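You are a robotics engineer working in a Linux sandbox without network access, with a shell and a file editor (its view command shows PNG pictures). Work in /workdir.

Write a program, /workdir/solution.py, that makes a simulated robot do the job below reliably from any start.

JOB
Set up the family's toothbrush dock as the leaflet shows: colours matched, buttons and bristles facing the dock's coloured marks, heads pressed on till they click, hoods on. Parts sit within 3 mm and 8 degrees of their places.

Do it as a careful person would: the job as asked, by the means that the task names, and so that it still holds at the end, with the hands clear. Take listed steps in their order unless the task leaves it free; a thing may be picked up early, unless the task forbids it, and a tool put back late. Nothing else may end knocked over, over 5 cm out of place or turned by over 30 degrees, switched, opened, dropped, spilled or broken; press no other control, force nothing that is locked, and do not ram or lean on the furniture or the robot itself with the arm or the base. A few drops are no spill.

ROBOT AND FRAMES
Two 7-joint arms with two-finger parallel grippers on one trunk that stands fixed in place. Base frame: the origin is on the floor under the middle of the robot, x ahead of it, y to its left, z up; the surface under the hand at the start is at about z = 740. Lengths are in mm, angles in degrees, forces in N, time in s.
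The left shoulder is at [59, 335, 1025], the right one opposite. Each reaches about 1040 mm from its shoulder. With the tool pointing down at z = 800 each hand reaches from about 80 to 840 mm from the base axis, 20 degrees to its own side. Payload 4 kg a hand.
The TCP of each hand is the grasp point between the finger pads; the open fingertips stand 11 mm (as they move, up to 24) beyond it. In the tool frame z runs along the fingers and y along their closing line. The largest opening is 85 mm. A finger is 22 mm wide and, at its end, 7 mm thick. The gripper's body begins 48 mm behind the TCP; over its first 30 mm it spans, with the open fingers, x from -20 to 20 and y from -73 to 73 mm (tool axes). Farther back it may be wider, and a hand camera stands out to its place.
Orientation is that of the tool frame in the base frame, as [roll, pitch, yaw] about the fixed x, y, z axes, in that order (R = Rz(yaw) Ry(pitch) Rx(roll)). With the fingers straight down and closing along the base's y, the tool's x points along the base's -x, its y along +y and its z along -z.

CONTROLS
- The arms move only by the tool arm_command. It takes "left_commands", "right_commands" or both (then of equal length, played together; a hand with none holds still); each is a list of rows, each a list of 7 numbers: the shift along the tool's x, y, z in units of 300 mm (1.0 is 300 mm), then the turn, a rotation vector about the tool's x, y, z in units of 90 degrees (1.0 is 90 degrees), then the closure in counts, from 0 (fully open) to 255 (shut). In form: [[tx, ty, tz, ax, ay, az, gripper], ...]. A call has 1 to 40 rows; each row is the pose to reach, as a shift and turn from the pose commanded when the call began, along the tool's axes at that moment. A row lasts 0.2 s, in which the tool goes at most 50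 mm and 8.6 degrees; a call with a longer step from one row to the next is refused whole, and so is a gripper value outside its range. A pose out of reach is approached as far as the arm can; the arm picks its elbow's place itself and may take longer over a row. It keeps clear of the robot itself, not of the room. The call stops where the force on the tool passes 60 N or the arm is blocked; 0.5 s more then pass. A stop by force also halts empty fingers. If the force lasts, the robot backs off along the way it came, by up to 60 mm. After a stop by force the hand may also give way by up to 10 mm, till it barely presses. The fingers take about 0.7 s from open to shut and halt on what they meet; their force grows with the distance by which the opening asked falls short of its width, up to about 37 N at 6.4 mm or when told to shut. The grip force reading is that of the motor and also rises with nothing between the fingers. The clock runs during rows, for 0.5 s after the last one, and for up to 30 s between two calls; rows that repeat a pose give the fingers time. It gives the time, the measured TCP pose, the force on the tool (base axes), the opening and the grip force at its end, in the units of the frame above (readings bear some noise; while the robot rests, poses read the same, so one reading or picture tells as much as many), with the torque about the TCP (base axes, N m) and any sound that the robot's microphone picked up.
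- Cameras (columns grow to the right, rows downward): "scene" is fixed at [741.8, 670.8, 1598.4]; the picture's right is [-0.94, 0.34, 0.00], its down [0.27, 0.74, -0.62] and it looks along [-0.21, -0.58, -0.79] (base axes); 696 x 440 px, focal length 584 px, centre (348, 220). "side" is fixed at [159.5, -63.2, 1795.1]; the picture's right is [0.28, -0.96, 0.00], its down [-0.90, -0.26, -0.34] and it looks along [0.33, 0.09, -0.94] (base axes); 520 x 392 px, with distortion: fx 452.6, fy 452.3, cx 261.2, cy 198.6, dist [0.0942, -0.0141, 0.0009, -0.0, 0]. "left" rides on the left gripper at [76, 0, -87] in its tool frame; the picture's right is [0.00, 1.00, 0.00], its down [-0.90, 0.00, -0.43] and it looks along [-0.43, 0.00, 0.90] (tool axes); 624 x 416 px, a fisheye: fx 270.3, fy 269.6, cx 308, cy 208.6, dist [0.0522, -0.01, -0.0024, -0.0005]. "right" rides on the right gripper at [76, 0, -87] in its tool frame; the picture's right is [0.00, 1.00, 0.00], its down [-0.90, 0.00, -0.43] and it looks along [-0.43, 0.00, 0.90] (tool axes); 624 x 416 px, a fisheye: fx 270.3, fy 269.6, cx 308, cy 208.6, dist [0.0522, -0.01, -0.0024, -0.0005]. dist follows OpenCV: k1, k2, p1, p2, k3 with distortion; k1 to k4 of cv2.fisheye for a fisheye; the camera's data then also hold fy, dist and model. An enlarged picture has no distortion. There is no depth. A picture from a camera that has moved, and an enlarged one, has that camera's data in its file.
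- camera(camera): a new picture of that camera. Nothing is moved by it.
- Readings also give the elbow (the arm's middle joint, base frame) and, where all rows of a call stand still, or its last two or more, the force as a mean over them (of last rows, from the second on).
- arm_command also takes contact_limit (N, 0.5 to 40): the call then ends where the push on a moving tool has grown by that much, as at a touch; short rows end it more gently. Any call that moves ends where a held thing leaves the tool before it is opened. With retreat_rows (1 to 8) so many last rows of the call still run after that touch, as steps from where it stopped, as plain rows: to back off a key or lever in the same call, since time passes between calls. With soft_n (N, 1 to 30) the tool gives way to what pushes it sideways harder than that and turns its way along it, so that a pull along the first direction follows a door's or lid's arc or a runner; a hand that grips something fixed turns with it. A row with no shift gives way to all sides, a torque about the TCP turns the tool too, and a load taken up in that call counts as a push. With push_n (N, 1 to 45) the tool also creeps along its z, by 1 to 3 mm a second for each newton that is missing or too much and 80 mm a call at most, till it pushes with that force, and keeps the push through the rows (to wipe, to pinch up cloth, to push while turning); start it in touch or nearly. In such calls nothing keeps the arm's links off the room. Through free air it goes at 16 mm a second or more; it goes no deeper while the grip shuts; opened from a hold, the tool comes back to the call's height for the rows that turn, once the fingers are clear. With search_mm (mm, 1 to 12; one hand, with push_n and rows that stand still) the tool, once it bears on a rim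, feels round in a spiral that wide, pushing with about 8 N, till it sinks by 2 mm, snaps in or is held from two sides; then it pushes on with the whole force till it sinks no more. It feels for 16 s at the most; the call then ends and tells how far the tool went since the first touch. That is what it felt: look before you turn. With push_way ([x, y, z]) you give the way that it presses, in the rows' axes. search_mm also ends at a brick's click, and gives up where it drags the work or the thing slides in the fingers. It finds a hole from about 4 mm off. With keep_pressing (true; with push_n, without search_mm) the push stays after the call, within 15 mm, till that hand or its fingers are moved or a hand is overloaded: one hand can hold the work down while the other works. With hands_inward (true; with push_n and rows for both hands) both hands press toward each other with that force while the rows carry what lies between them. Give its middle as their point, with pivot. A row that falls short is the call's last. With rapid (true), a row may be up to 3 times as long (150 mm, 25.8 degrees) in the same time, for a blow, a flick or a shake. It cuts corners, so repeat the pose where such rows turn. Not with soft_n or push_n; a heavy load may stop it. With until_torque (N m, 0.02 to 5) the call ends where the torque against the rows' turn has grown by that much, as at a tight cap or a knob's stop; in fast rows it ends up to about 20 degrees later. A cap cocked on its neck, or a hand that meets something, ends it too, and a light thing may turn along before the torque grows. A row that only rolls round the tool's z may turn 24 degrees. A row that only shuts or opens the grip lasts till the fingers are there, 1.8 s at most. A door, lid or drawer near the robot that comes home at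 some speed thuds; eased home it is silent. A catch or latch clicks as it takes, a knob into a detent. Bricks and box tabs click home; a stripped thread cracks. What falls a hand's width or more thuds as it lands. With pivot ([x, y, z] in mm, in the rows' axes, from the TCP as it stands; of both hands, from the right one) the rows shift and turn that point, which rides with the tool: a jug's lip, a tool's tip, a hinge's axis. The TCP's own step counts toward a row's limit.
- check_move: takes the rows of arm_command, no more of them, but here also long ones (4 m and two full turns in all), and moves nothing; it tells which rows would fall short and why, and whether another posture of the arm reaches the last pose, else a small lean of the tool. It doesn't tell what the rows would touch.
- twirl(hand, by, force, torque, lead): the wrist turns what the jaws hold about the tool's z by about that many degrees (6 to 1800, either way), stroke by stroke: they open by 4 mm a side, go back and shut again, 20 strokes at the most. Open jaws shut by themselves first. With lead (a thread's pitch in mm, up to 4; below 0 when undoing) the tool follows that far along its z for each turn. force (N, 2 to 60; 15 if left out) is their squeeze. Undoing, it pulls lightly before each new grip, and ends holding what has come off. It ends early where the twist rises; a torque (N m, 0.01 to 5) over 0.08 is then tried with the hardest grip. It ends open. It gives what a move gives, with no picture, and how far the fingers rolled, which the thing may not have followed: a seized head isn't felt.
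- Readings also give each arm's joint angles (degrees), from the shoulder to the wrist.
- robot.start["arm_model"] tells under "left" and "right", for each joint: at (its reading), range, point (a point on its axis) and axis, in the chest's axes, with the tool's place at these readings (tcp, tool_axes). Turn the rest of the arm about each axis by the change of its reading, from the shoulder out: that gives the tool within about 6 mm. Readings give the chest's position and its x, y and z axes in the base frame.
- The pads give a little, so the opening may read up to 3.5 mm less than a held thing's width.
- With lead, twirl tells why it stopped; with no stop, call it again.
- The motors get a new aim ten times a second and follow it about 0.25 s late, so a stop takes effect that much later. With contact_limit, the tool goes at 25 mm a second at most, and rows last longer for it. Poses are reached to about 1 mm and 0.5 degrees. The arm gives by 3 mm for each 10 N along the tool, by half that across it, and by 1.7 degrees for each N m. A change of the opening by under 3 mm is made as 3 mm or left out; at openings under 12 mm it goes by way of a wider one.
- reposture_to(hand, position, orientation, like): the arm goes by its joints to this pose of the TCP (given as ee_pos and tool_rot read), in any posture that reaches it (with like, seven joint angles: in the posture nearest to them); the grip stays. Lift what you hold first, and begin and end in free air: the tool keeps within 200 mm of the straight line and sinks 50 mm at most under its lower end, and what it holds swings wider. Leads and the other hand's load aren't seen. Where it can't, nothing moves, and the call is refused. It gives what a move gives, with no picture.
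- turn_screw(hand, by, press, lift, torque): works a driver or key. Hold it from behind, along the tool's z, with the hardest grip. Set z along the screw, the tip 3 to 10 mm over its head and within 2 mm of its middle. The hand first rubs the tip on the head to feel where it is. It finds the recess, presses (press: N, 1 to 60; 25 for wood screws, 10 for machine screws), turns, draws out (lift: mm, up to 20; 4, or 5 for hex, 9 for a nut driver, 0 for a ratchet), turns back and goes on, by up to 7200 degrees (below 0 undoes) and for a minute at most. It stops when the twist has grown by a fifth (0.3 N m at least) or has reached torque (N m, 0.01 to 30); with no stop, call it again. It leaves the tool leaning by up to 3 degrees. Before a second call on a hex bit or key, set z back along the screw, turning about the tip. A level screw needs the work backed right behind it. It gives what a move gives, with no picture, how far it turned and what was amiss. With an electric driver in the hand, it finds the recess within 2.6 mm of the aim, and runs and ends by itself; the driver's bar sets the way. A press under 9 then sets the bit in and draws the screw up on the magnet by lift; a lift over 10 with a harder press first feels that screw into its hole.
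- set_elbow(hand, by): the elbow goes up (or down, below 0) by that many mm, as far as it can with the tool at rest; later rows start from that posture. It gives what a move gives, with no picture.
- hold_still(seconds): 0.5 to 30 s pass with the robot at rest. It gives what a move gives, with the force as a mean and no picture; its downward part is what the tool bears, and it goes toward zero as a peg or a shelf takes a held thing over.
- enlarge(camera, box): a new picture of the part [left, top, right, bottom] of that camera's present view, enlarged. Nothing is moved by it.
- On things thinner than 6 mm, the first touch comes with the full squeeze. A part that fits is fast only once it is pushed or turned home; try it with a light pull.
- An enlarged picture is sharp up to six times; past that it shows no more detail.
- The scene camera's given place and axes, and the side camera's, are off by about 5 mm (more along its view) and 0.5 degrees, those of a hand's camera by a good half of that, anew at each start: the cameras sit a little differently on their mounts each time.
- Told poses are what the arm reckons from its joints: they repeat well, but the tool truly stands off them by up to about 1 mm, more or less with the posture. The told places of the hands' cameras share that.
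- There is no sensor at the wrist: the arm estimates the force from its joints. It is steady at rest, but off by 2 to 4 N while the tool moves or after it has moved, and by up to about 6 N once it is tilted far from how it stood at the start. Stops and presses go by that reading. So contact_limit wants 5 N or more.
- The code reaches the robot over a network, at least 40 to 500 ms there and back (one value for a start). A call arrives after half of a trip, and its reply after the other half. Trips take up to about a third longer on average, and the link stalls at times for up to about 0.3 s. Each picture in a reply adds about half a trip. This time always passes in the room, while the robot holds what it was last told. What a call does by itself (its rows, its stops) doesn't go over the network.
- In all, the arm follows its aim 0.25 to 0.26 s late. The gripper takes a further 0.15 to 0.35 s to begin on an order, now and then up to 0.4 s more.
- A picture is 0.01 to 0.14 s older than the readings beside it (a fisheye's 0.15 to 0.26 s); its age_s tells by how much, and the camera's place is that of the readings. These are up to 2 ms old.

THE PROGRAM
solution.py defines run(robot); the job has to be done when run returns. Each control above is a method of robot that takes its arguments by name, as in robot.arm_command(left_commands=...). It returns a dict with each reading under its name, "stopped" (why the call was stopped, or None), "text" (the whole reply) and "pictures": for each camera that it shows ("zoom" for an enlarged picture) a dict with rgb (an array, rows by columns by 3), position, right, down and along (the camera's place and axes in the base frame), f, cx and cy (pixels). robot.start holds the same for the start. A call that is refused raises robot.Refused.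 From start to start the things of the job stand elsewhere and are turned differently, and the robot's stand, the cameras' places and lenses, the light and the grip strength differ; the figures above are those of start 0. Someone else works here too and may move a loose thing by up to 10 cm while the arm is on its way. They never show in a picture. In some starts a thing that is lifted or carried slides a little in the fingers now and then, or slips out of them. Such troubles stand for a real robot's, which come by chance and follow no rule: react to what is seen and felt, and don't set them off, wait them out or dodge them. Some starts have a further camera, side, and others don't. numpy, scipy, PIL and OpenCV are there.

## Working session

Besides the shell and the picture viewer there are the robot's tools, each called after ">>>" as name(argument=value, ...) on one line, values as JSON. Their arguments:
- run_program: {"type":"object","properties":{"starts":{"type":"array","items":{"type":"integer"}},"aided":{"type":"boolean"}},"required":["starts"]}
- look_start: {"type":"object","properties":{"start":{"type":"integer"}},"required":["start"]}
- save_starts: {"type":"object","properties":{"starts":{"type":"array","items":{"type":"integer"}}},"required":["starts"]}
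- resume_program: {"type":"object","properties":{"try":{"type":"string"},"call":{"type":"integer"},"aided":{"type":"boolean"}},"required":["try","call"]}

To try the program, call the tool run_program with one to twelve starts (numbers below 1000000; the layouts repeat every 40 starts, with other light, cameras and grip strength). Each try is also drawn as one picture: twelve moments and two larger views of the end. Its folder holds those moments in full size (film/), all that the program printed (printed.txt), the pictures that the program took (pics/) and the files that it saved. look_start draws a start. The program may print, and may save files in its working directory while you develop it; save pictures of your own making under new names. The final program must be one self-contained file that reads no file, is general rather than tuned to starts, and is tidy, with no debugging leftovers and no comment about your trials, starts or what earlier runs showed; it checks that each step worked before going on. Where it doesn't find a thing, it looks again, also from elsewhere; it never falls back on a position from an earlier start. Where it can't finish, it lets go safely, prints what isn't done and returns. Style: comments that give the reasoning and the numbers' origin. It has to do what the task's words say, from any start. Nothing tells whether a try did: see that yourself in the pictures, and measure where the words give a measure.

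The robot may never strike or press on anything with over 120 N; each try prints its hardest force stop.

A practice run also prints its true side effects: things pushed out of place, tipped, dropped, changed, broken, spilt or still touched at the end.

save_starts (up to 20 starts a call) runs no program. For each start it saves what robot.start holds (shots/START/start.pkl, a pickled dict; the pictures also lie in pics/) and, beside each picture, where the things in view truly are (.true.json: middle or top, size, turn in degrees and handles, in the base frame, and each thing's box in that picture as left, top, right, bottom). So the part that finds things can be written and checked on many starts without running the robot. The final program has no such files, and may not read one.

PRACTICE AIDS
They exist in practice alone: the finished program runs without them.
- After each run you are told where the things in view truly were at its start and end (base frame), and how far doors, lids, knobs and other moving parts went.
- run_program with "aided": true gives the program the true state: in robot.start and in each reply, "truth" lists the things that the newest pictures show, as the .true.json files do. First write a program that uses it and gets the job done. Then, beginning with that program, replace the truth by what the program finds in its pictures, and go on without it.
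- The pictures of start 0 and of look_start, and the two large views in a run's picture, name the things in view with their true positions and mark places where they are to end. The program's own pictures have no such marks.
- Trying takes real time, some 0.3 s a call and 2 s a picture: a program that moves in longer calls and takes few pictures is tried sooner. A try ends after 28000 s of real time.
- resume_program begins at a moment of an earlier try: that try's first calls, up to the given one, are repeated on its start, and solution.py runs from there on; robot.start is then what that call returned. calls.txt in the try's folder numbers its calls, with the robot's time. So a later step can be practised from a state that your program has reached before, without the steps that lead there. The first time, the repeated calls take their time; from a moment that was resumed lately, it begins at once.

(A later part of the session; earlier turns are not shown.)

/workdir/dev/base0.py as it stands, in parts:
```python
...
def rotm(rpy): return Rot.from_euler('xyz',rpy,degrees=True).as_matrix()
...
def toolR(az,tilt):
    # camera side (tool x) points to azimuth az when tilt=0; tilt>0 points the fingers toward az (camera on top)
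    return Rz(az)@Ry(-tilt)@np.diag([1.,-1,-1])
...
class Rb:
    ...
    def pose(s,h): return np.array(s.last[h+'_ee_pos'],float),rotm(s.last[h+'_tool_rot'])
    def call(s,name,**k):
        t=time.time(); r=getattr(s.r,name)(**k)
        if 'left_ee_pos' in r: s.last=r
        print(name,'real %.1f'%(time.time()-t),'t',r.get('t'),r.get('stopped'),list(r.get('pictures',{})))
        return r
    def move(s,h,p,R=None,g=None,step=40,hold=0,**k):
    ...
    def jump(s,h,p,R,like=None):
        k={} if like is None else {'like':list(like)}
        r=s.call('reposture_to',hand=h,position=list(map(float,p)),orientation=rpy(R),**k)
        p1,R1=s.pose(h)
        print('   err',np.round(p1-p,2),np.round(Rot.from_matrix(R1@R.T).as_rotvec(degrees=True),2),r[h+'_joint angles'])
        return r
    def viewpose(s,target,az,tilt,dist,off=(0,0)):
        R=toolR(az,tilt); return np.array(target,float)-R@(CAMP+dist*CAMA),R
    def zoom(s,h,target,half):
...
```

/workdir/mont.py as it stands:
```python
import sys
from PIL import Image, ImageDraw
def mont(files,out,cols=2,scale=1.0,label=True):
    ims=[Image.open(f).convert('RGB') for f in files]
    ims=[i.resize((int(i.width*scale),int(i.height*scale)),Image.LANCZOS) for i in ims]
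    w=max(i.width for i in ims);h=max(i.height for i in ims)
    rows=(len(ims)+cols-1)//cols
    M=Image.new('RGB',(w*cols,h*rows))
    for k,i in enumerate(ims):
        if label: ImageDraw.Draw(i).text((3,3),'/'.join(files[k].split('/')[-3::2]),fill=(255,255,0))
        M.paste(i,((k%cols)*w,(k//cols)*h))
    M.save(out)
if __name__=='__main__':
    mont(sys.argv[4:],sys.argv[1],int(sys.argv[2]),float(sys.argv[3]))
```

```bash
cd /workdir; d=$(ls -d runs/* | tail -1); echo $d; cut -c1-420 $d/printed.txt | head -150; ls $d/pics | grep png | tr '\n' ' '
```

```text
runs/004_start0
arm_command real 1.3 t 1.4 None []
   err [ 0.1 -0.4  0. ] [0. 0. 0.] [-5.5, 15.6, -38.3, 85.0, 9.7, 82.7, 146.9] F [-0.2, 0.4, -0.5] w 85.1 0.1
t: 1.4
left_ee_pos: [426.7, 171.6, 1082.7]
left_tool_rot: [-180.0, 0.0, -179.9]
left_wrist_force: [-0.2, 0.4, -0.5]
left_moment: [0.08, 0.11, -0.02]
left_grip_width: 85.1
left_grip_force: 0.1
left_joint angles: [-5.5, 15.6, -38.3, 85.0, 9.7, 82.7, 146.9]
left_elbow: [169.0, 346.9, 1430.8]
right_ee_pos: [490.6, -233.5, 995.9]
right_tool_rot: [-180.0, 0.1, -180.0]
right_wrist_force: [0.3, -0.2, 0.4]
right_moment: [0.02, 0.02, 0.02]
right_grip_width: 85.1
right_grip_force: 0.1
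right_joint angles: [-24.4, 32.1, -59.3, 89.2, 28.3, 74.9, 141.4]
right_elbow: [256.0, -428.0, 1384.2]
left joints allow a turn about the tool's z of: [30.0, -330.0]
chest position: [-0.1, -0.0, 1024.8]
chest axes: [[1.0, 0.0, 0.0], [0.0, 1.0, 0.0], [0.0, 0.0, 1.0]]
dict_keys(['stopped', 'text', 't', 'left_ee_pos', 'left_tool_rot', 'left_wrist_force', 'left_moment', 'left_grip_width', 'left_grip_force', 'left_joint angles', 'left_elbow', 'right_ee_pos', 'right_tool_rot', 'right_wrist_force', 'right_moment', 'right_grip_width', 'right_grip_force', 'right_joint angles', 'right_elbow', "left joints allow a turn about the tool's z of", 'chest position', 'chest axes', 'truth', 'pictu
arm_command real 1.0 t 2.5 None []
   err [-0.1 -0.3  0.6] [0. 0. 0.] [-5.5, 15.6, -38.3, 84.8, 9.7, 82.9, 147.0] F [0.2, 0.7, -0.2] w 85.1 0.1
arm_command real 0.9 t 3.5 None []
   err [-0.   0.8 -0.5] [0. 0. 0.] [-5.7, 15.6, -38.3, 85.0, 9.7, 82.7, 147.1] F [-0.1, 0.6, -0.3] w 85.1 0.2
arm_command real 1.3 t 5.2 None []
   err [-0.3 -0.3 -0.3] [0. 0. 0.] [-5.5, 15.7, -38.3, 85.0, 9.7, 82.7, 147.0] F [0.4, 0.8, 0.0] w 85.1 0.2
arm_command real 1.4 t 6.4 None []
   err [ 0.3 -0.4  0.5] [0.1 0.  0. ] [-24.6, 29.3, -61.0, 81.1, 25.5, 84.1, 144.4] F [-1.5, 0.5, 1.5] w 85.1 0.1
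reposture_to real 1.6 t 8.3 None []
   err [ 0.   0.6 -0.2] [-0.  0.  0.] [-20.3, 34.0, -57.1, 94.8, 30.4, 68.2, 136.1]
arm_command real 1.1 t 9.6 None []
   err [-0.4 -0.1 -0.6] [-0.  -0.   0.1] [-18.1, 38.2, -53.3, 100.4, 35.1, 59.6, 132.1] F [-2.7, 0.4, 1.2] w 85.1 0.1
enlarge real 1.2 t None None ['zoom']
    [247, 148, 368, 270] 4.95 times; it has an f, cx and cy of its own {'position': array([ 402.1, -211. ,  980.2]), 'right': array([ 2.0e-04,  1.0e+00, -1.2e-03]), 'down': array([9.029e-01, 3.000e-04, 4.298e-01]), 'along': array([ 0.4298, -0.0011, -0.9029]), 'f': 1338.1, 'cx': 314.3, 'cy': 309.7, 'age_s': 0.18} (624, 624, 3)
arm_command real 0.8 t 11.3 None []
   err [ 0.4 -1.   1.2] [ 0.  -0.2 -0.1] [-20.7, 33.7, -57.1, 95.0, 30.2, 68.0, 136.3] F [-1.3, 0.4, 2.0] w 85.1 0.0
reposture_to real 1.3 t 13.7 None []
   err [-0.15  0.3   0.35] [-0.16 -0.16  0.07] [-2.3, 18.0, -35.6, 110.9, 30.2, 48.3, 110.8]
arm_command real 0.6 t 14.9 None []
   err [-0.05  0.6  -1.05] [0.01 0.32 0.07] [2.1, 24.0, -31.0, 116.2, 38.4, 39.3, 101.8] F [-3.2, 1.6, 2.8] w 85.1 0.1
enlarge real 0.7 t None None ['zoom']
    [246, 149, 368, 271] 4.95 times; it has an f, cx and cy of its own {'position': array([ 366. , -168. ,  951.9]), 'right': array([ 0.325 ,  0.9458, -0.003 ]), 'down': array([ 0.7236, -0.2467,  0.6446]), 'along': array([ 0.6089, -0.2116, -0.7646]), 'f': 1338.1, 'cx': 317.1, 'cy': 304.7, 'age_s': 0.206} (624, 624, 3)
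arm_command real 0.6 t 16.7 None []
   err [-0.3 -0.8  0.9] [ 0.06 -0.13  0.03] [-3.0, 18.2, -36.2, 110.8, 29.8, 48.5, 111.3] F [-2.8, 1.3, -0.4] w 85.1 0.1
reposture_to real 1.4 t 19.8 None []
   err [ 0.36 -0.15  0.13] [ 0.22 -0.   -0.17] [37.1, 25.4, 4.2, 97.2, 20.3, 62.0, 71.3]
arm_command real 0.6 t 21.0 None []
   err [-0.84 -0.35 -0.67] [-0.26  0.09  0.03] [37.5, 30.6, 4.5, 101.9, 22.3, 53.1, 67.0] F [-2.1, 1.1, -0.8] w 85.1 0.0
enlarge real 1.0 t None None ['zoom']
    [248, 147, 370, 269] 4.95 times; it has an f, cx and cy of its own {'position': array([427.8, -81.4, 939.8]), 'right': array([ 0.907 ,  0.4212, -0.0039]), 'down': array([ 0.297 , -0.6327,  0.7151]), 'along': array([ 0.2988, -0.6497, -0.699 ]), 'f': 1338.1, 'cx': 306.6, 'cy': 315.3, 'age_s': 0.183} (624, 624, 3)
arm_command real 0.9 t 22.8 None []
   err [0. 0. 1.] [ 0.17 -0.13 -0.03] [36.6, 25.3, 3.2, 97.3, 21.0, 62.2, 70.7] F [-3.6, 0.5, -0.4] w 85.1 0.1
reposture_to real 1.4 t 24.5 None []
   err [-0.5   0.28 -0.07] [-0.   0.  -0.1] [39.9, 32.7, 13.3, 85.1, 10.9, 72.8, 57.7]
arm_command real 0.9 t 25.8 None []
   err [ 0.9  -0.82  0.03] [-0.1  -0.09 -0.07] [39.4, 37.0, 12.6, 89.7, 11.2, 64.2, 55.6] F [0.7, 0.1, 0.9] w 85.1 0.1
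enlarge real 0.9 t None None ['zoom']
    [245, 146, 367, 268] 4.95 times; it has an f, cx and cy of its own {'position': array([489.7, -68.7, 940.6]), 'right': array([ 1.    , -0.0014,  0.    ]), 'down': array([-0.0009, -0.7002,  0.7139]), 'along': array([-0.001 , -0.7139, -0.7002]), 'f': 1338.1, 'cx': 322.3, 'cy': 320.2, 'age_s': 0.2} (624, 624, 3)
t: 24.5
left_ee_pos: [426.9, 171.7, 1083.8]
left_tool_rot: [-180.0, 0.0, -179.9]
left_wrist_force: [0.7, 0.4, -0.1]
left_moment: [0.03, 0.34, -0.11]
left_grip_width: 85.1
left_grip_force: 0.1
left_joint angles: [-5.5, 15.7, -38.3, 84.8, 9.7, 82.9, 147.0]
left_elbow: [169.0, 347.0, 1430.9]
right_ee_pos: [489.5, -169.4, 944.5]
right_tool_rot: [-180.0, 20.0, 89.9]
right_wrist_force: [-0.7, 0.3, -0.5]
right_moment: [-0.02, -0.09, 0.23]
right_grip_width: 85.1
right_grip_force: 0.0
right_joint angles: [39.9, 32.7, 13.3, 85.1, 10.9, 72.8, 57.7]
right_elbow: [238.9, -188.0, 1378.0]
chest position: [-0.1, -0.0, 1024.8]
chest axes: [[1.0, 0.0, 0.0], [0.0, 1.0, 0.0], [0.0, 0.0, 1.0]]
arm_command real 1.3 t 28.1 None []
   err [-0.5  -0.32  0.83] [ 0.1  -0.09  0.03] [39.8, 28.1, 13.6, 75.1, 11.4, 86.7, 61.1] F [0.3, 1.6, -0.1] w 85.1 0.0
reposture_to real 8.3 t 38.1 None []
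   err [ 0.44 -0.27 -0.25] [ 0.07 -0.12  0.27] [61.9, 26.2, 43.8, 91.6, -33.3, 62.4, -116.4]
arm_command real 1.8 t 39.9 None []
   err [-1.26 -0.37 -0.45] [-0.07  0.12 -0.17] [55.0, 37.3, 33.5, 103.9, -47.4, 42.2, -101.7] F [-3.4, 0.0, 0.7] w 85.1 0.1
enlarge real 1.2 t None None ['zoom']
    [276, 180, 336, 239] 8.61 times; it has an f, cx and cy of its own {'position': array([ 431.4, -100.3,  906.2]), 'right': array([-0.9498,  0.3129,  0.0021]), 'down': array([0.2399, 0.7239, 0.6468]), 'along': array([ 0.2008,  0.6148, -0.7627]), 'f': 2327.8, 'cx': 329.1, 'cy': 303.8, 'age_s': 0.18} (624, 624, 3)
enlarge real 1.4 t None None ['zoom']
    [282, 105, 331, 154] 8.61 times; it has an f, cx and cy of its own {'position': array([ 431.5, -100.2,  906.4]), 'right': array([-0.9498,  0.3127,  0.0019]), 'down': array([0.2396, 0.7238, 0.6471]), 'along': array([ 0.201 ,  0.6151, -0.7624]), 'f': 2327.8, 'cx': 325.3, 'cy': 1018.1, 'age_s': 0.175} (624, 624, 3)
arm_command real 1.7 t 42.7 None []
   err [0.14 0.03 0.95] [-0.1   0.03 -0.2 ] [62.0, 26.2, 43.7, 91.3, -33.0, 62.6, -117.3] F [-1.4, 0.8, -0.2] w 85.1 0.1
reposture_to real 3.0 t 46.2 None []
   err [0.25 0.46 0.35] [-0.07  0.19  0.1 ] [92.9, 53.5, 99.0, 94.0, -59.3, 81.5, -154.0]
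arm_command real 1.9 t 48.1 None []
   err [ 0.15 -0.74 -0.75] [ 0.1  -0.28 -0.4 ] [91.0, 64.8, 87.3, 107.4, -75.6, 67.8, -144.1] F [-1.8, 1.5, 3.4] w 85.1 0.0
enlarge real 1.3 t None None ['zoom']
    [279, 178, 339, 238] 8.61 times; it has an f, cx and cy of its own {'position': array([350.3, -21.3, 905.2]), 'right': array([-3.354e-01,  9.420e-01,  2.000e-04]), 'down': array([0.7142, 0.2542, 0.6521]), 'along': array([ 0.6143,  0.2189, -0.7581]), 'f': 2327.8, 'cx': 303.2, 'cy': 316.7, 'age_s': 0.183} (624, 624, 3)
enlarge real 1.4 t None None ['zoom']
    [220, 136, 265, 182] 8.61 times; it has an f, cx and cy of its own {'position': array([350.3, -21.3, 905.3]), 'right': array([-3.355e-01,  9.420e-01,  6.000e-04]), 'down': array([0.7144, 0.254 , 0.6519]), 'along': array([ 0.6141,  0.2192, -0.7582]), 'f': 2327.8, 'cx': 898.2, 'cy': 758.3, 'age_s': 0.202} (624, 624, 3)
arm_command real 1.7 t 51.0 None []
   err [ 0.35 -0.04  1.35] [0.02 0.22 0.13] [92.8, 52.9, 98.5, 94.0, -58.8, 81.1, -154.1] F [-1.9, -0.3, 1.1] w 85.1 0.1
Traceback (most recent call last):
  File "solution.py", line 73, in run
    r=b.jump('right',p+[0,0,100],R); b.move('right',p,R); b.zoom('right',T,30); b.zoom('right',[569,-62,774],45)
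  File "solution.py", line 35, in jump
    r=s.call('reposture_to',hand=h,position=list(map(float,p)),orientation=rpy(R),**k)
  File "solution.py", line 17, in call
    t=time.time(); r=getattr(s.r,name)(**k)
                     ~~~~~~~~~~~~~~~~~^^^^^
Refused: it found no way there; nothing moved
000_left.png 000_right.png 000_scene.png 000_side.png 009_zoom.png 014_zoom.png 019_zoom.png 024_zoom.png 030_zoom.png 031_zoom.png 036_zoom.png 037_zoom.png 
```

```bash
cd /workdir; python3 mont.py /tmp/a.png 4 0.78 runs/004_start0/pics/0*_zoom.png
```

```text
(no output)
```

View /tmp/a.png

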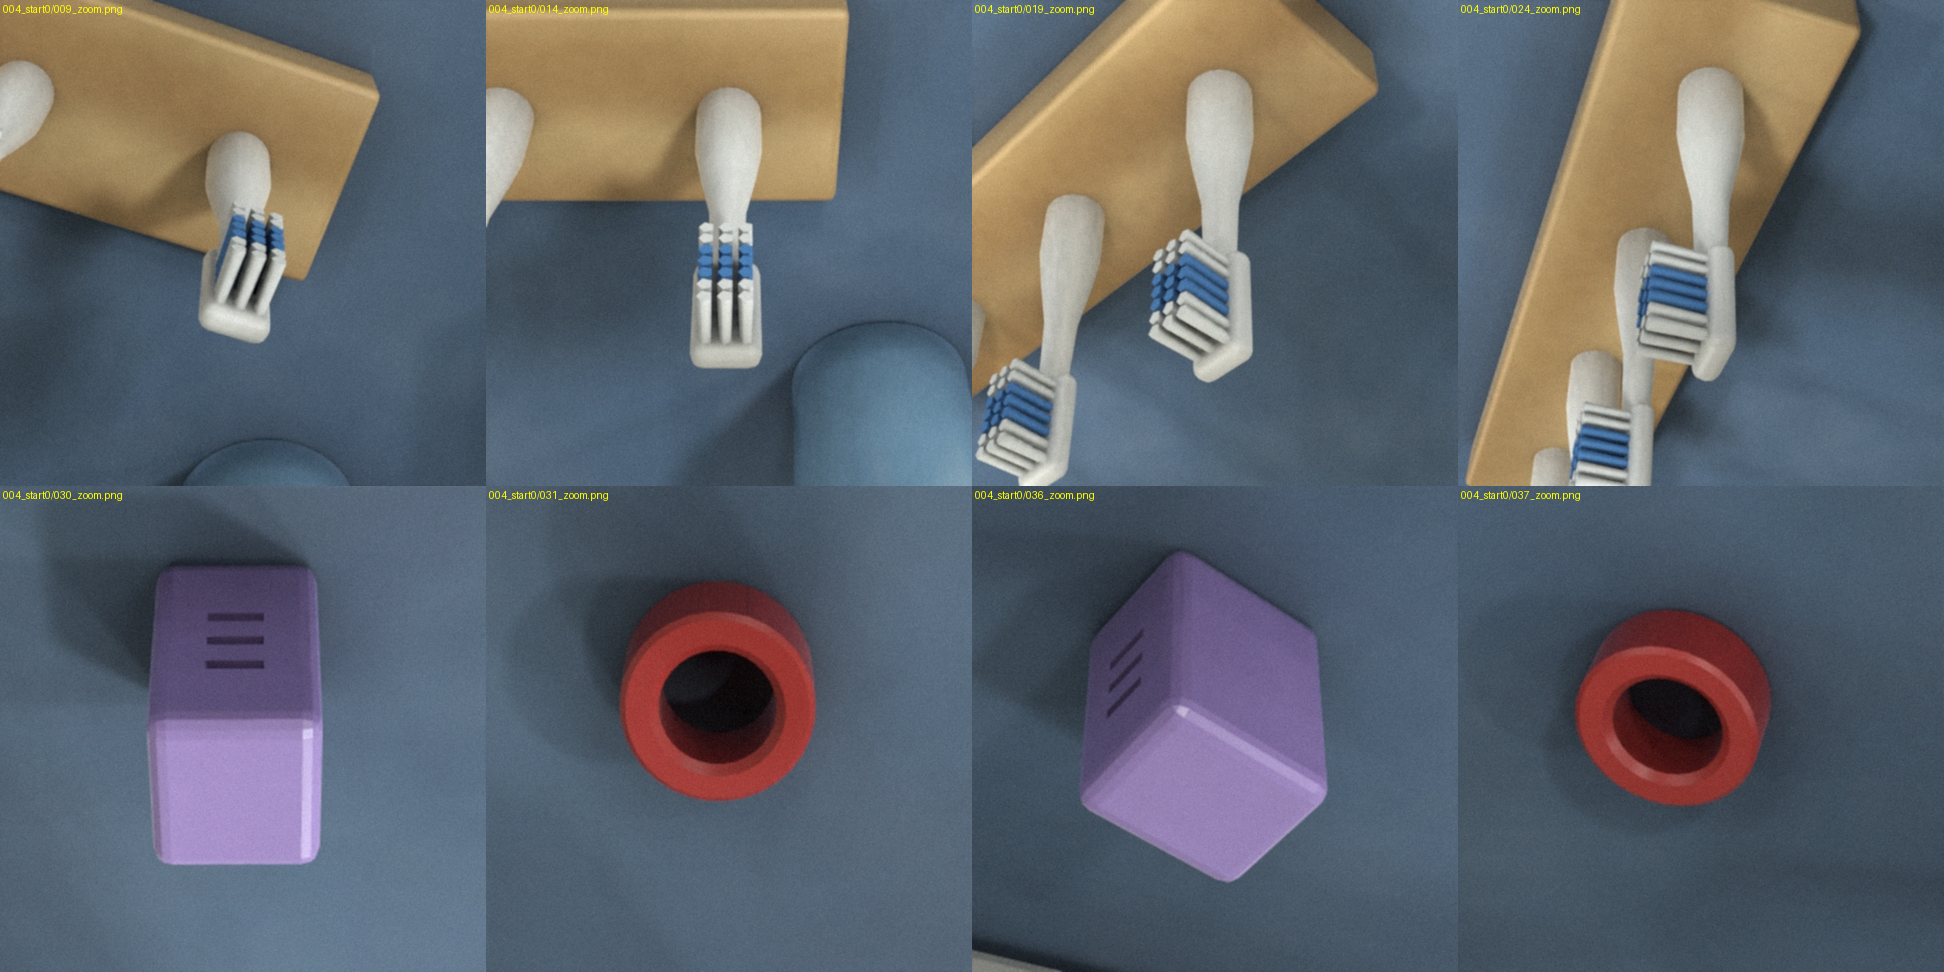

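View /workdir/runs/004_start0/film.png

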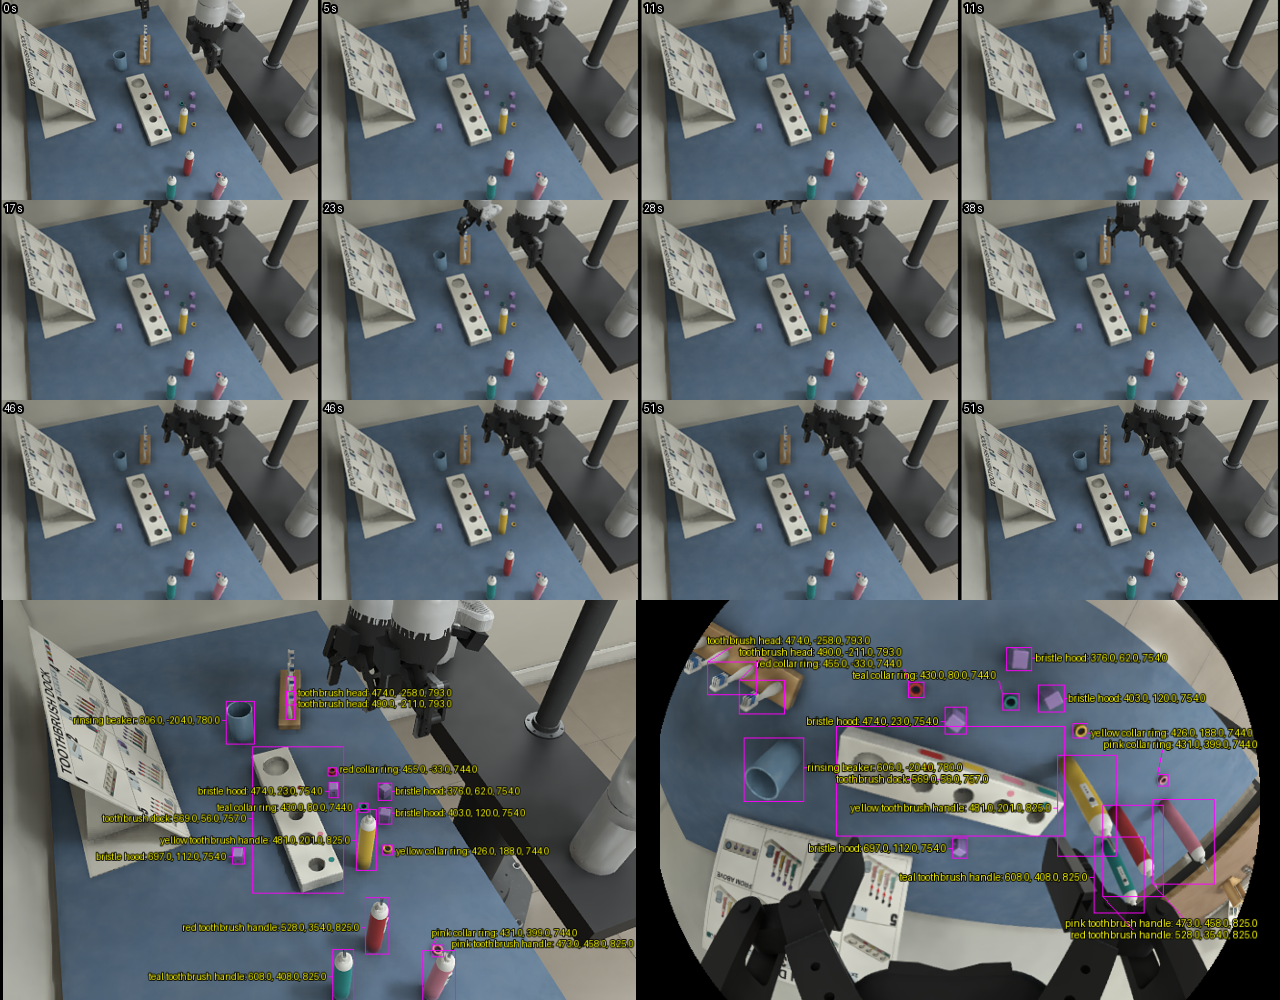

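```bash
cd /workdir; cat > dev/kin0.py <<'EOF'
def vz(a):
    a=np.asarray(a,float);c,s=np.cos(a),np.sin(a);o=np.zeros_like(a)
    return np.stack([c,-s,o,s,c,o,o,o,o+1],-1).reshape(a.shape+(3,3))
def vy(a):
    a=np.asarray(a,float);c,s=np.cos(a),np.sin(a);o=np.zeros_like(a)
    return np.stack([c,o,s,o,o+1,o,-s,o,c],-1).reshape(a.shape+(3,3))
LIM=np.array([[-175,175],[-126,126],[-175,175],[2,145],[-175,175],[-117,117],[-175,175]],float)
def ik(hand,p,R,sw):
    M=np.diag([1,1 if hand=='left' else -1,1.])
    p=M@p; R=M@R@M
    S=np.array([60,330,1024.8]);L1,L2,L3=421.,314.6,309.5
    W=p-L3*R[:,2]-S; d=np.linalg.norm(W); u=W/d
    if d>L1+L2-1: return None
    a=(L1**2-L2**2+d*d)/(2*d); h=np.sqrt(L1**2-a*a)
    up=np.array([0,0,1.])-u*u[2]; up/=np.linalg.norm(up); sd=np.cross(up,u)
    sw=np.radians(sw)
    E=a*u+h*(np.cos(sw)[:,None]*up+np.sin(sw)[:,None]*sd)
    q1=-np.arctan2(E[:,1],E[:,0]); q2=np.arccos(E[:,2]/L1)
    R2=vz(-q1)@vy(q2); f=np.einsum('nji,nj->ni',R2,W-E)/L2
    q3=np.arctan2(f[:,1],f[:,0]); q4=np.arccos(f[:,2])
    R4=R2@vz(q3)@vy(q4); T=R4.transpose(0,2,1)@R@np.diag([1,1,1.])
    q5=np.arctan2(T[:,1,2],T[:,0,2]); q6=np.arccos(T[:,2,2])
    U=(vz(q5)@vy(q6)).transpose(0,2,1)@T
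    q7=np.arctan2(U[:,1,0],U[:,0,0])
    return np.degrees(np.stack([q1,q2,q3,q4,q5,q6,q7],1))
def best(hand,p,R):
    sw=np.arange(-70,71,5.); q=ik(hand,np.array(p,float),R,sw)
    m=np.minimum(q-LIM[:,0],LIM[:,1]-q).min(1)
    c=np.minimum(m,30)-np.abs(sw-10)*0.2
    return q[np.argmax(c)]
EOF
cat dev/base0.py dev/kin0.py > /tmp/t.py; cat >> /tmp/t.py <<'EOF'
for s in (0,6):
    st=pickle.load(open(f'shots/{s}/start.pkl','rb'))
    for h in ('left','right'):
        q=ik(h,np.array(st[h+'_ee_pos']),rotm(st[h+'_tool_rot']),np.arange(-70,70,.5))
        t=np.array(st[h+'_joint angles']); i=np.argmin(np.abs(q-t)[:,:6].sum(1)); print(-70+i*.5,q[i].round(1),t)
EOF
python3 /tmp/t.py
```

```text
12.0 [ -5.5  14.9 -37.7  89.2   9.2  79.1 -33.1] [ -5.5  16.2 -38.2  88.1  10.1  79.2 146.5]
31.0 [-25.4  30.2 -59.7  90.7  26.8  74.6 -38.1] [-24.4  32.1 -59.3  89.2  28.3  74.9 141.4]
-26.0 [ 10.3  34.7  42.7  77.3 -23.3  76.7  32.5] [  10.8   33.5   42.8   78.3  -22.6   76.7 -147.5]
9.0 [ 22.4  23.2 -18.3  71.3   7.1  86.6 -39.6] [ 22.6  23.7 -17.7  70.7   7.   86.6 140.7]
```

```bash
cd /workdir; sed -i 's/q7=np.arctan2(U\[:,1,0\],U\[:,0,0\])/q7=np.arctan2(-U[:,1,0],-U[:,0,0])/' dev/kin0.py
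cat >> dev/kin0.py <<'EOF'
def go(b,h,p,R):
    return b.jump(h,p,R,best(h,p,R).tolist())
def park(b,h):
    s=1 if h=='left' else -1
    return go(b,h,[330,s*560,1180],toolR(s*45,0))
EOF
sed -i "s/print(name,'real.*/pass/; s/print('   ',box,r\['text'\].*/print('   zoom',box,q['position'])/" dev/base0.py
cat dev/base0.py dev/kin0.py > solution.py; cat >> solution.py <<'EOF'
def run(robot):
    b=Rb(robot)
    park(b,'right')
    T=np.array([481,201,880.])
    for az,tilt,d in [(223,-20,220),(180,-40,220),(133,-40,220),(0,25,190)]:
        p,R=b.viewpose(T,az,tilt,d)
        try:
            r=go(b,'left',p+[0,0,80],R)
        except Exception as e:
            print(e); continue
        b.move('left',p,R); b.zoom('left',T+[0,0,12],25); b.zoom('left',[481,201,825],95)
        b.move('left',p+[0,0,80],R)
    T=np.array([569,0,774.])
    for az,tilt,d in [(0,25,250),(180,0,250)]:
        p,R=b.viewpose(T,az,tilt,d)
        r=go(b,'left',p+[0,0,100],R); b.move('left',p,R); b.zoom('left',T,30); b.zoom('left',[569,-62,774],45);  b.zoom('left',[569,56,774],170)
        b.move('left',p+[0,0,100],R)
    # gripper seen from the other hand
    go(b,'left',[550,200,1050],toolR(0,0))
    T=np.array([550,200,1150.])
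    p,R=b.viewpose(T,90,100,420)
    go(b,'right',p,R); b.zoom('right',T,170)
    go(b,'left',[550,200,1050],toolR(90,0)); b.zoom('right',T,170)
    b.move('left',[550,200,1050],g=200,hold=4); b.zoom('right',T-[0,0,60],80)
    go(b,'left',[550,200,1050],toolR(0,0)); b.zoom('right',T-[0,0,60],80)
    go(b,'left',[550,200,1050],toolR(-90,0)); b.zoom('right',T,170)
    for g in (0,50,100,150,170,190,210,220,230,255):
        b.move('left',[550,200,1050],g=g,hold=4)
    b.call('camera',camera='left')
    # repeatability of the pose readings
    p,R=b.pose('left')
    for i in range(8):
        r=b.call('arm_command',left_commands=[[0.3/300,0,0,0,0,0,255]]*2)
        q=b.call('camera',camera='left')['pictures']['left']
        print(r['left_ee_pos'],r['left_tool_rot'],q['position'],q['along'])
EOF
```

```text
(no output)
```

>>> run_program(starts=[0])

```text
start 0: the program crashed; ended at 84 s after 35 calls; force stops 0; side effects: none; picture: runs/005_start0/film.png
truly, at the start (base frame, mm): toothbrush dock middle [569.0, 56.0, 757.0], turned -90.0 degrees; rinsing beaker middle [606.0, -204.0, 780.0], turned -8.0 degrees; teal toothbrush handle middle [608.0, 408.0, 825.0], turned -39.0 degrees; teal collar ring middle [430.0, 80.0, 744.0], turned 89.0 degrees; bristle hood middle [697.0, 112.0, 754.0], turned 159.0 degrees; pink toothbrush handle middle [473.0, 458.0, 825.0], turned -162.0 degrees; pink collar ring middle [431.0, 399.0, 744.0], turned 122.0 degrees; bristle hood middle [376.0, 62.0, 754.0], turned -71.0 degrees; yellow toothbrush handle middle [481.0, 201.0, 825.0], turned -47.0 degrees; yellow collar ring middle [426.0, 188.0, 744.0], turned 1.0 degrees; bristle hood middle [474.0, 23.0, 754.0], turned 162.0 degrees; red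 toothbrush handle middle [528.0, 354.0, 825.0], turned -134.0 degrees; red collar ring middle [455.0, -33.0, 744.0], turned 20.0 degrees; bristle hood middle [403.0, 120.0, 754.0], turned 55.0 degrees; toothbrush head middle [490.0, -211.0, 793.0], turned -109.0 degrees; toothbrush head middle [474.0, -258.0, 793.0], turned -109.0 degrees
truly, at the end (base frame, mm): toothbrush dock middle [569.0, 56.0, 757.0], turned -90.0 degrees; rinsing beaker middle [606.0, -204.0, 780.0], turned -8.0 degrees; teal toothbrush handle middle [608.0, 408.0, 825.0], turned -39.0 degrees; teal collar ring middle [430.0, 80.0, 744.0], turned 89.0 degrees; bristle hood middle [697.0, 112.0, 754.0], turned 159.0 degrees; pink toothbrush handle middle [473.0, 458.0, 825.0], turned -162.0 degrees; pink collar ring middle [431.0, 399.0, 744.0], turned 122.0 degrees; bristle hood middle [376.0, 62.0, 754.0], turned -71.0 degrees; yellow toothbrush handle middle [481.0, 201.0, 825.0], turned -47.0 degrees; yellow collar ring middle [426.0, 188.0, 744.0], turned 1.0 degrees; bristle hood middle [474.0, 23.0, 754.0], turned 162.0 degrees; red toothbrush handle middle [528.0, 354.0, 825.0], turned -134.0 degrees; red collar ring middle [455.0, -33.0, 744.0], turned 20.0 degrees; bristle hood middle [403.0, 120.0, 754.0], turned 55.0 degrees; toothbrush head middle [490.0, -211.0, 793.0], turned -109.0 degrees; toothbrush head middle [474.0, -258.0, 793.0], turned -109.0 degrees
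 -0.06] [-43.5, 6.5, -74.5, 111.8, 25.5, 46.9, -44.0]
   err [-0.14  0.7  -0.22] [ 0.09  0.1  -0.06] [-24.3, 14.5, -59.3, 122.0, 45.3, 36.9, -65.6] F [0.8, 1.1, 0.3] w 85.1 0.1
   zoom [271, 170, 347, 246] [ 482.7  201.1 1069.9]
   zoom [204, 102, 413, 312] [ 482.8  201.1 1070.1]
   err [ 0.16 -0.1  -0.02] [-0.  -0.1 -0.1] [-43.5, 6.0, -73.9, 111.9, 24.7, 46.6, -43.2] F [0.5, 0.4, -1.5] w 85.1 0.0
   err [ 0.1   0.3  -0.51] [ 0.  -0.1  0.2] [31.8, 27.4, -18.0, 83.8, 32.1, 56.0, -61.9]
   err [-0.9  -0.6  -0.01] [ 0.09  0.1  -0.36] [34.9, 33.4, -13.2, 93.4, 38.3, 41.8, -70.8] F [-0.6, 1.5, 0.9] w 85.1 0.1
   zoom [274, 174, 339, 239] [ 5.7030e+02 -1.0000e+00  1.0238e+03]
   zoom [326, 159, 420, 254] [ 5.7040e+02 -1.0000e+00  1.0241e+03]
   zoom [68, 28, 426, 386] [ 5.7040e+02 -1.0000e+00  1.0241e+03]
   err [0.1  0.4  0.59] [ 0.  -0.1  0.1] [32.5, 27.2, -16.8, 83.9, 31.4, 55.8, -61.2] F [-0.6, 1.0, -1.9] w 85.1 0.0
   err [-0.12 -0.3  -0.05] [ 0.2 -0.2  0.2] [27.9, 40.5, -15.5, 55.0, 10.3, 85.5, 139.2]
   err [-0.23 -0.   -0.15] [-0.2  0.  -0.3] [26.5, 44.0, -16.0, 67.6, 11.5, 69.8, 138.1] F [0.0, 1.6, 0.4] w 85.1 0.1
   zoom [276, 176, 341, 241] [4.606e+02 4.000e-01 9.991e+02]
   zoom [195, 161, 289, 256] [4.606e+02 3.000e-01 9.995e+02]
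   zoom [189, 29, 547, 387] [4.606e+02 3.000e-01 9.995e+02]
   err [ 0.08 -0.7   0.45] [-0.3  0.3  0.2] [26.9, 40.8, -17.1, 54.8, 10.8, 85.8, 139.0] F [-0.1, 0.9, -0.1] w 85.1 0.0
   err [-0.3 -0.5 -0.1] [-0.1 -0.   0.1] [5.7, 28.6, -15.8, 69.1, 7.5, 83.3, -20.6]
Traceback (most recent call last):
  File "solution.py", line 106, in run
    go(b,'right',p,R); b.zoom('right',T,170)
    ~~^^^^^^^^^^^^^^^
  File "solution.py", line 81, in go
    return b.jump(h,p,R,best(h,p,R).tolist())
           ~~~~~~^^^^^^^^^^^^^^^^^^^^^^^^^^^^
  File "solution.py", line 35, in jump
    r=s.call('reposture_to',hand=h,position=list(map(float,p)),orientation=rpy(R),**k)
  File "solution.py", line 17, in call
    t=time.time(); r=getattr(s.r,name)(**k)
                     ~~~~~~~~~~~~~~~~~^^^^^
Refused: it found no way there; nothing moved
```

```bash
cd /workdir; d=$(ls -d runs/* | tail -1); echo $d; cut -c1-220 $d/printed.txt | tail -42; f=($(ls $d/pics/*zoom.png)); python3 mont.py /tmp/a.png 4 0.78 ${f[@]:0:8}; python3 mont.py /tmp/b.png 3 1 ${f[@]:8:6}; python3 mont.py /tmp/c.png 3 1 ${f[@]:14:6} $(ls $d/pics/*left.png | tail -1)
```

```text
runs/005_start0
   zoom [203, 49, 411, 256] [344.6 347.1 971. ]
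   err [0.51 0.45 0.75] [ 0.04  0.25 -0.13] [-119.1, 5.8, -101.9, 124.8, -43.1, 46.7, -87.3] F [-1.6, 0.5, 0.8] w 85.1 0.1
   err [-0.04 -0.5  -0.02] [ 0.09 -0.   -0.06] [-43.5, 6.5, -74.5, 111.8, 25.5, 46.9, -44.0]
   err [-0.14  0.7  -0.22] [ 0.09  0.1  -0.06] [-24.3, 14.5, -59.3, 122.0, 45.3, 36.9, -65.6] F [0.8, 1.1, 0.3] w 85.1 0.1
   zoom [271, 170, 347, 246] [ 482.7  201.1 1069.9]
   zoom [204, 102, 413, 312] [ 482.8  201.1 1070.1]
   err [ 0.16 -0.1  -0.02] [-0.  -0.1 -0.1] [-43.5, 6.0, -73.9, 111.9, 24.7, 46.6, -43.2] F [0.5, 0.4, -1.5] w 85.1 0.0
   err [ 0.1   0.3  -0.51] [ 0.  -0.1  0.2] [31.8, 27.4, -18.0, 83.8, 32.1, 56.0, -61.9]
   err [-0.9  -0.6  -0.01] [ 0.09  0.1  -0.36] [34.9, 33.4, -13.2, 93.4, 38.3, 41.8, -70.8] F [-0.6, 1.5, 0.9] w 85.1 0.1
   zoom [274, 174, 339, 239] [ 5.7030e+02 -1.0000e+00  1.0238e+03]
   zoom [326, 159, 420, 254] [ 5.7040e+02 -1.0000e+00  1.0241e+03]
   zoom [68, 28, 426, 386] [ 5.7040e+02 -1.0000e+00  1.0241e+03]
   err [0.1  0.4  0.59] [ 0.  -0.1  0.1] [32.5, 27.2, -16.8, 83.9, 31.4, 55.8, -61.2] F [-0.6, 1.0, -1.9] w 85.1 0.0
   err [-0.12 -0.3  -0.05] [ 0.2 -0.2  0.2] [27.9, 40.5, -15.5, 55.0, 10.3, 85.5, 139.2]
   err [-0.23 -0.   -0.15] [-0.2  0.  -0.3] [26.5, 44.0, -16.0, 67.6, 11.5, 69.8, 138.1] F [0.0, 1.6, 0.4] w 85.1 0.1
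   zoom [276, 176, 341, 241] [4.606e+02 4.000e-01 9.991e+02]
   zoom [195, 161, 289, 256] [4.606e+02 3.000e-01 9.995e+02]
   zoom [189, 29, 547, 387] [4.606e+02 3.000e-01 9.995e+02]
   err [ 0.08 -0.7   0.45] [-0.3  0.3  0.2] [26.9, 40.8, -17.1, 54.8, 10.8, 85.8, 139.0] F [-0.1, 0.9, -0.1] w 85.1 0.0
   err [-0.3 -0.5 -0.1] [-0.1 -0.   0.1] [5.7, 28.6, -15.8, 69.1, 7.5, 83.3, -20.6]
Traceback (most recent call last):
  File "solution.py", line 106, in run
    go(b,'right',p,R); b.zoom('right',T,170)
    ~~^^^^^^^^^^^^^^^
  File "solution.py", line 81, in go
    return b.jump(h,p,R,best(h,p,R).tolist())
           ~~~~~~^^^^^^^^^^^^^^^^^^^^^^^^^^^^
  File "solution.py", line 35, in jump
    r=s.call('reposture_to',hand=h,position=list(map(float,p)),orientation=rpy(R),**k)
  File "solution.py", line 17, in call
    t=time.time(); r=getattr(s.r,name)(**k)
                     ~~~~~~~~~~~~~~~~~^^^^^
Refused: it found no way there; nothing moved
```

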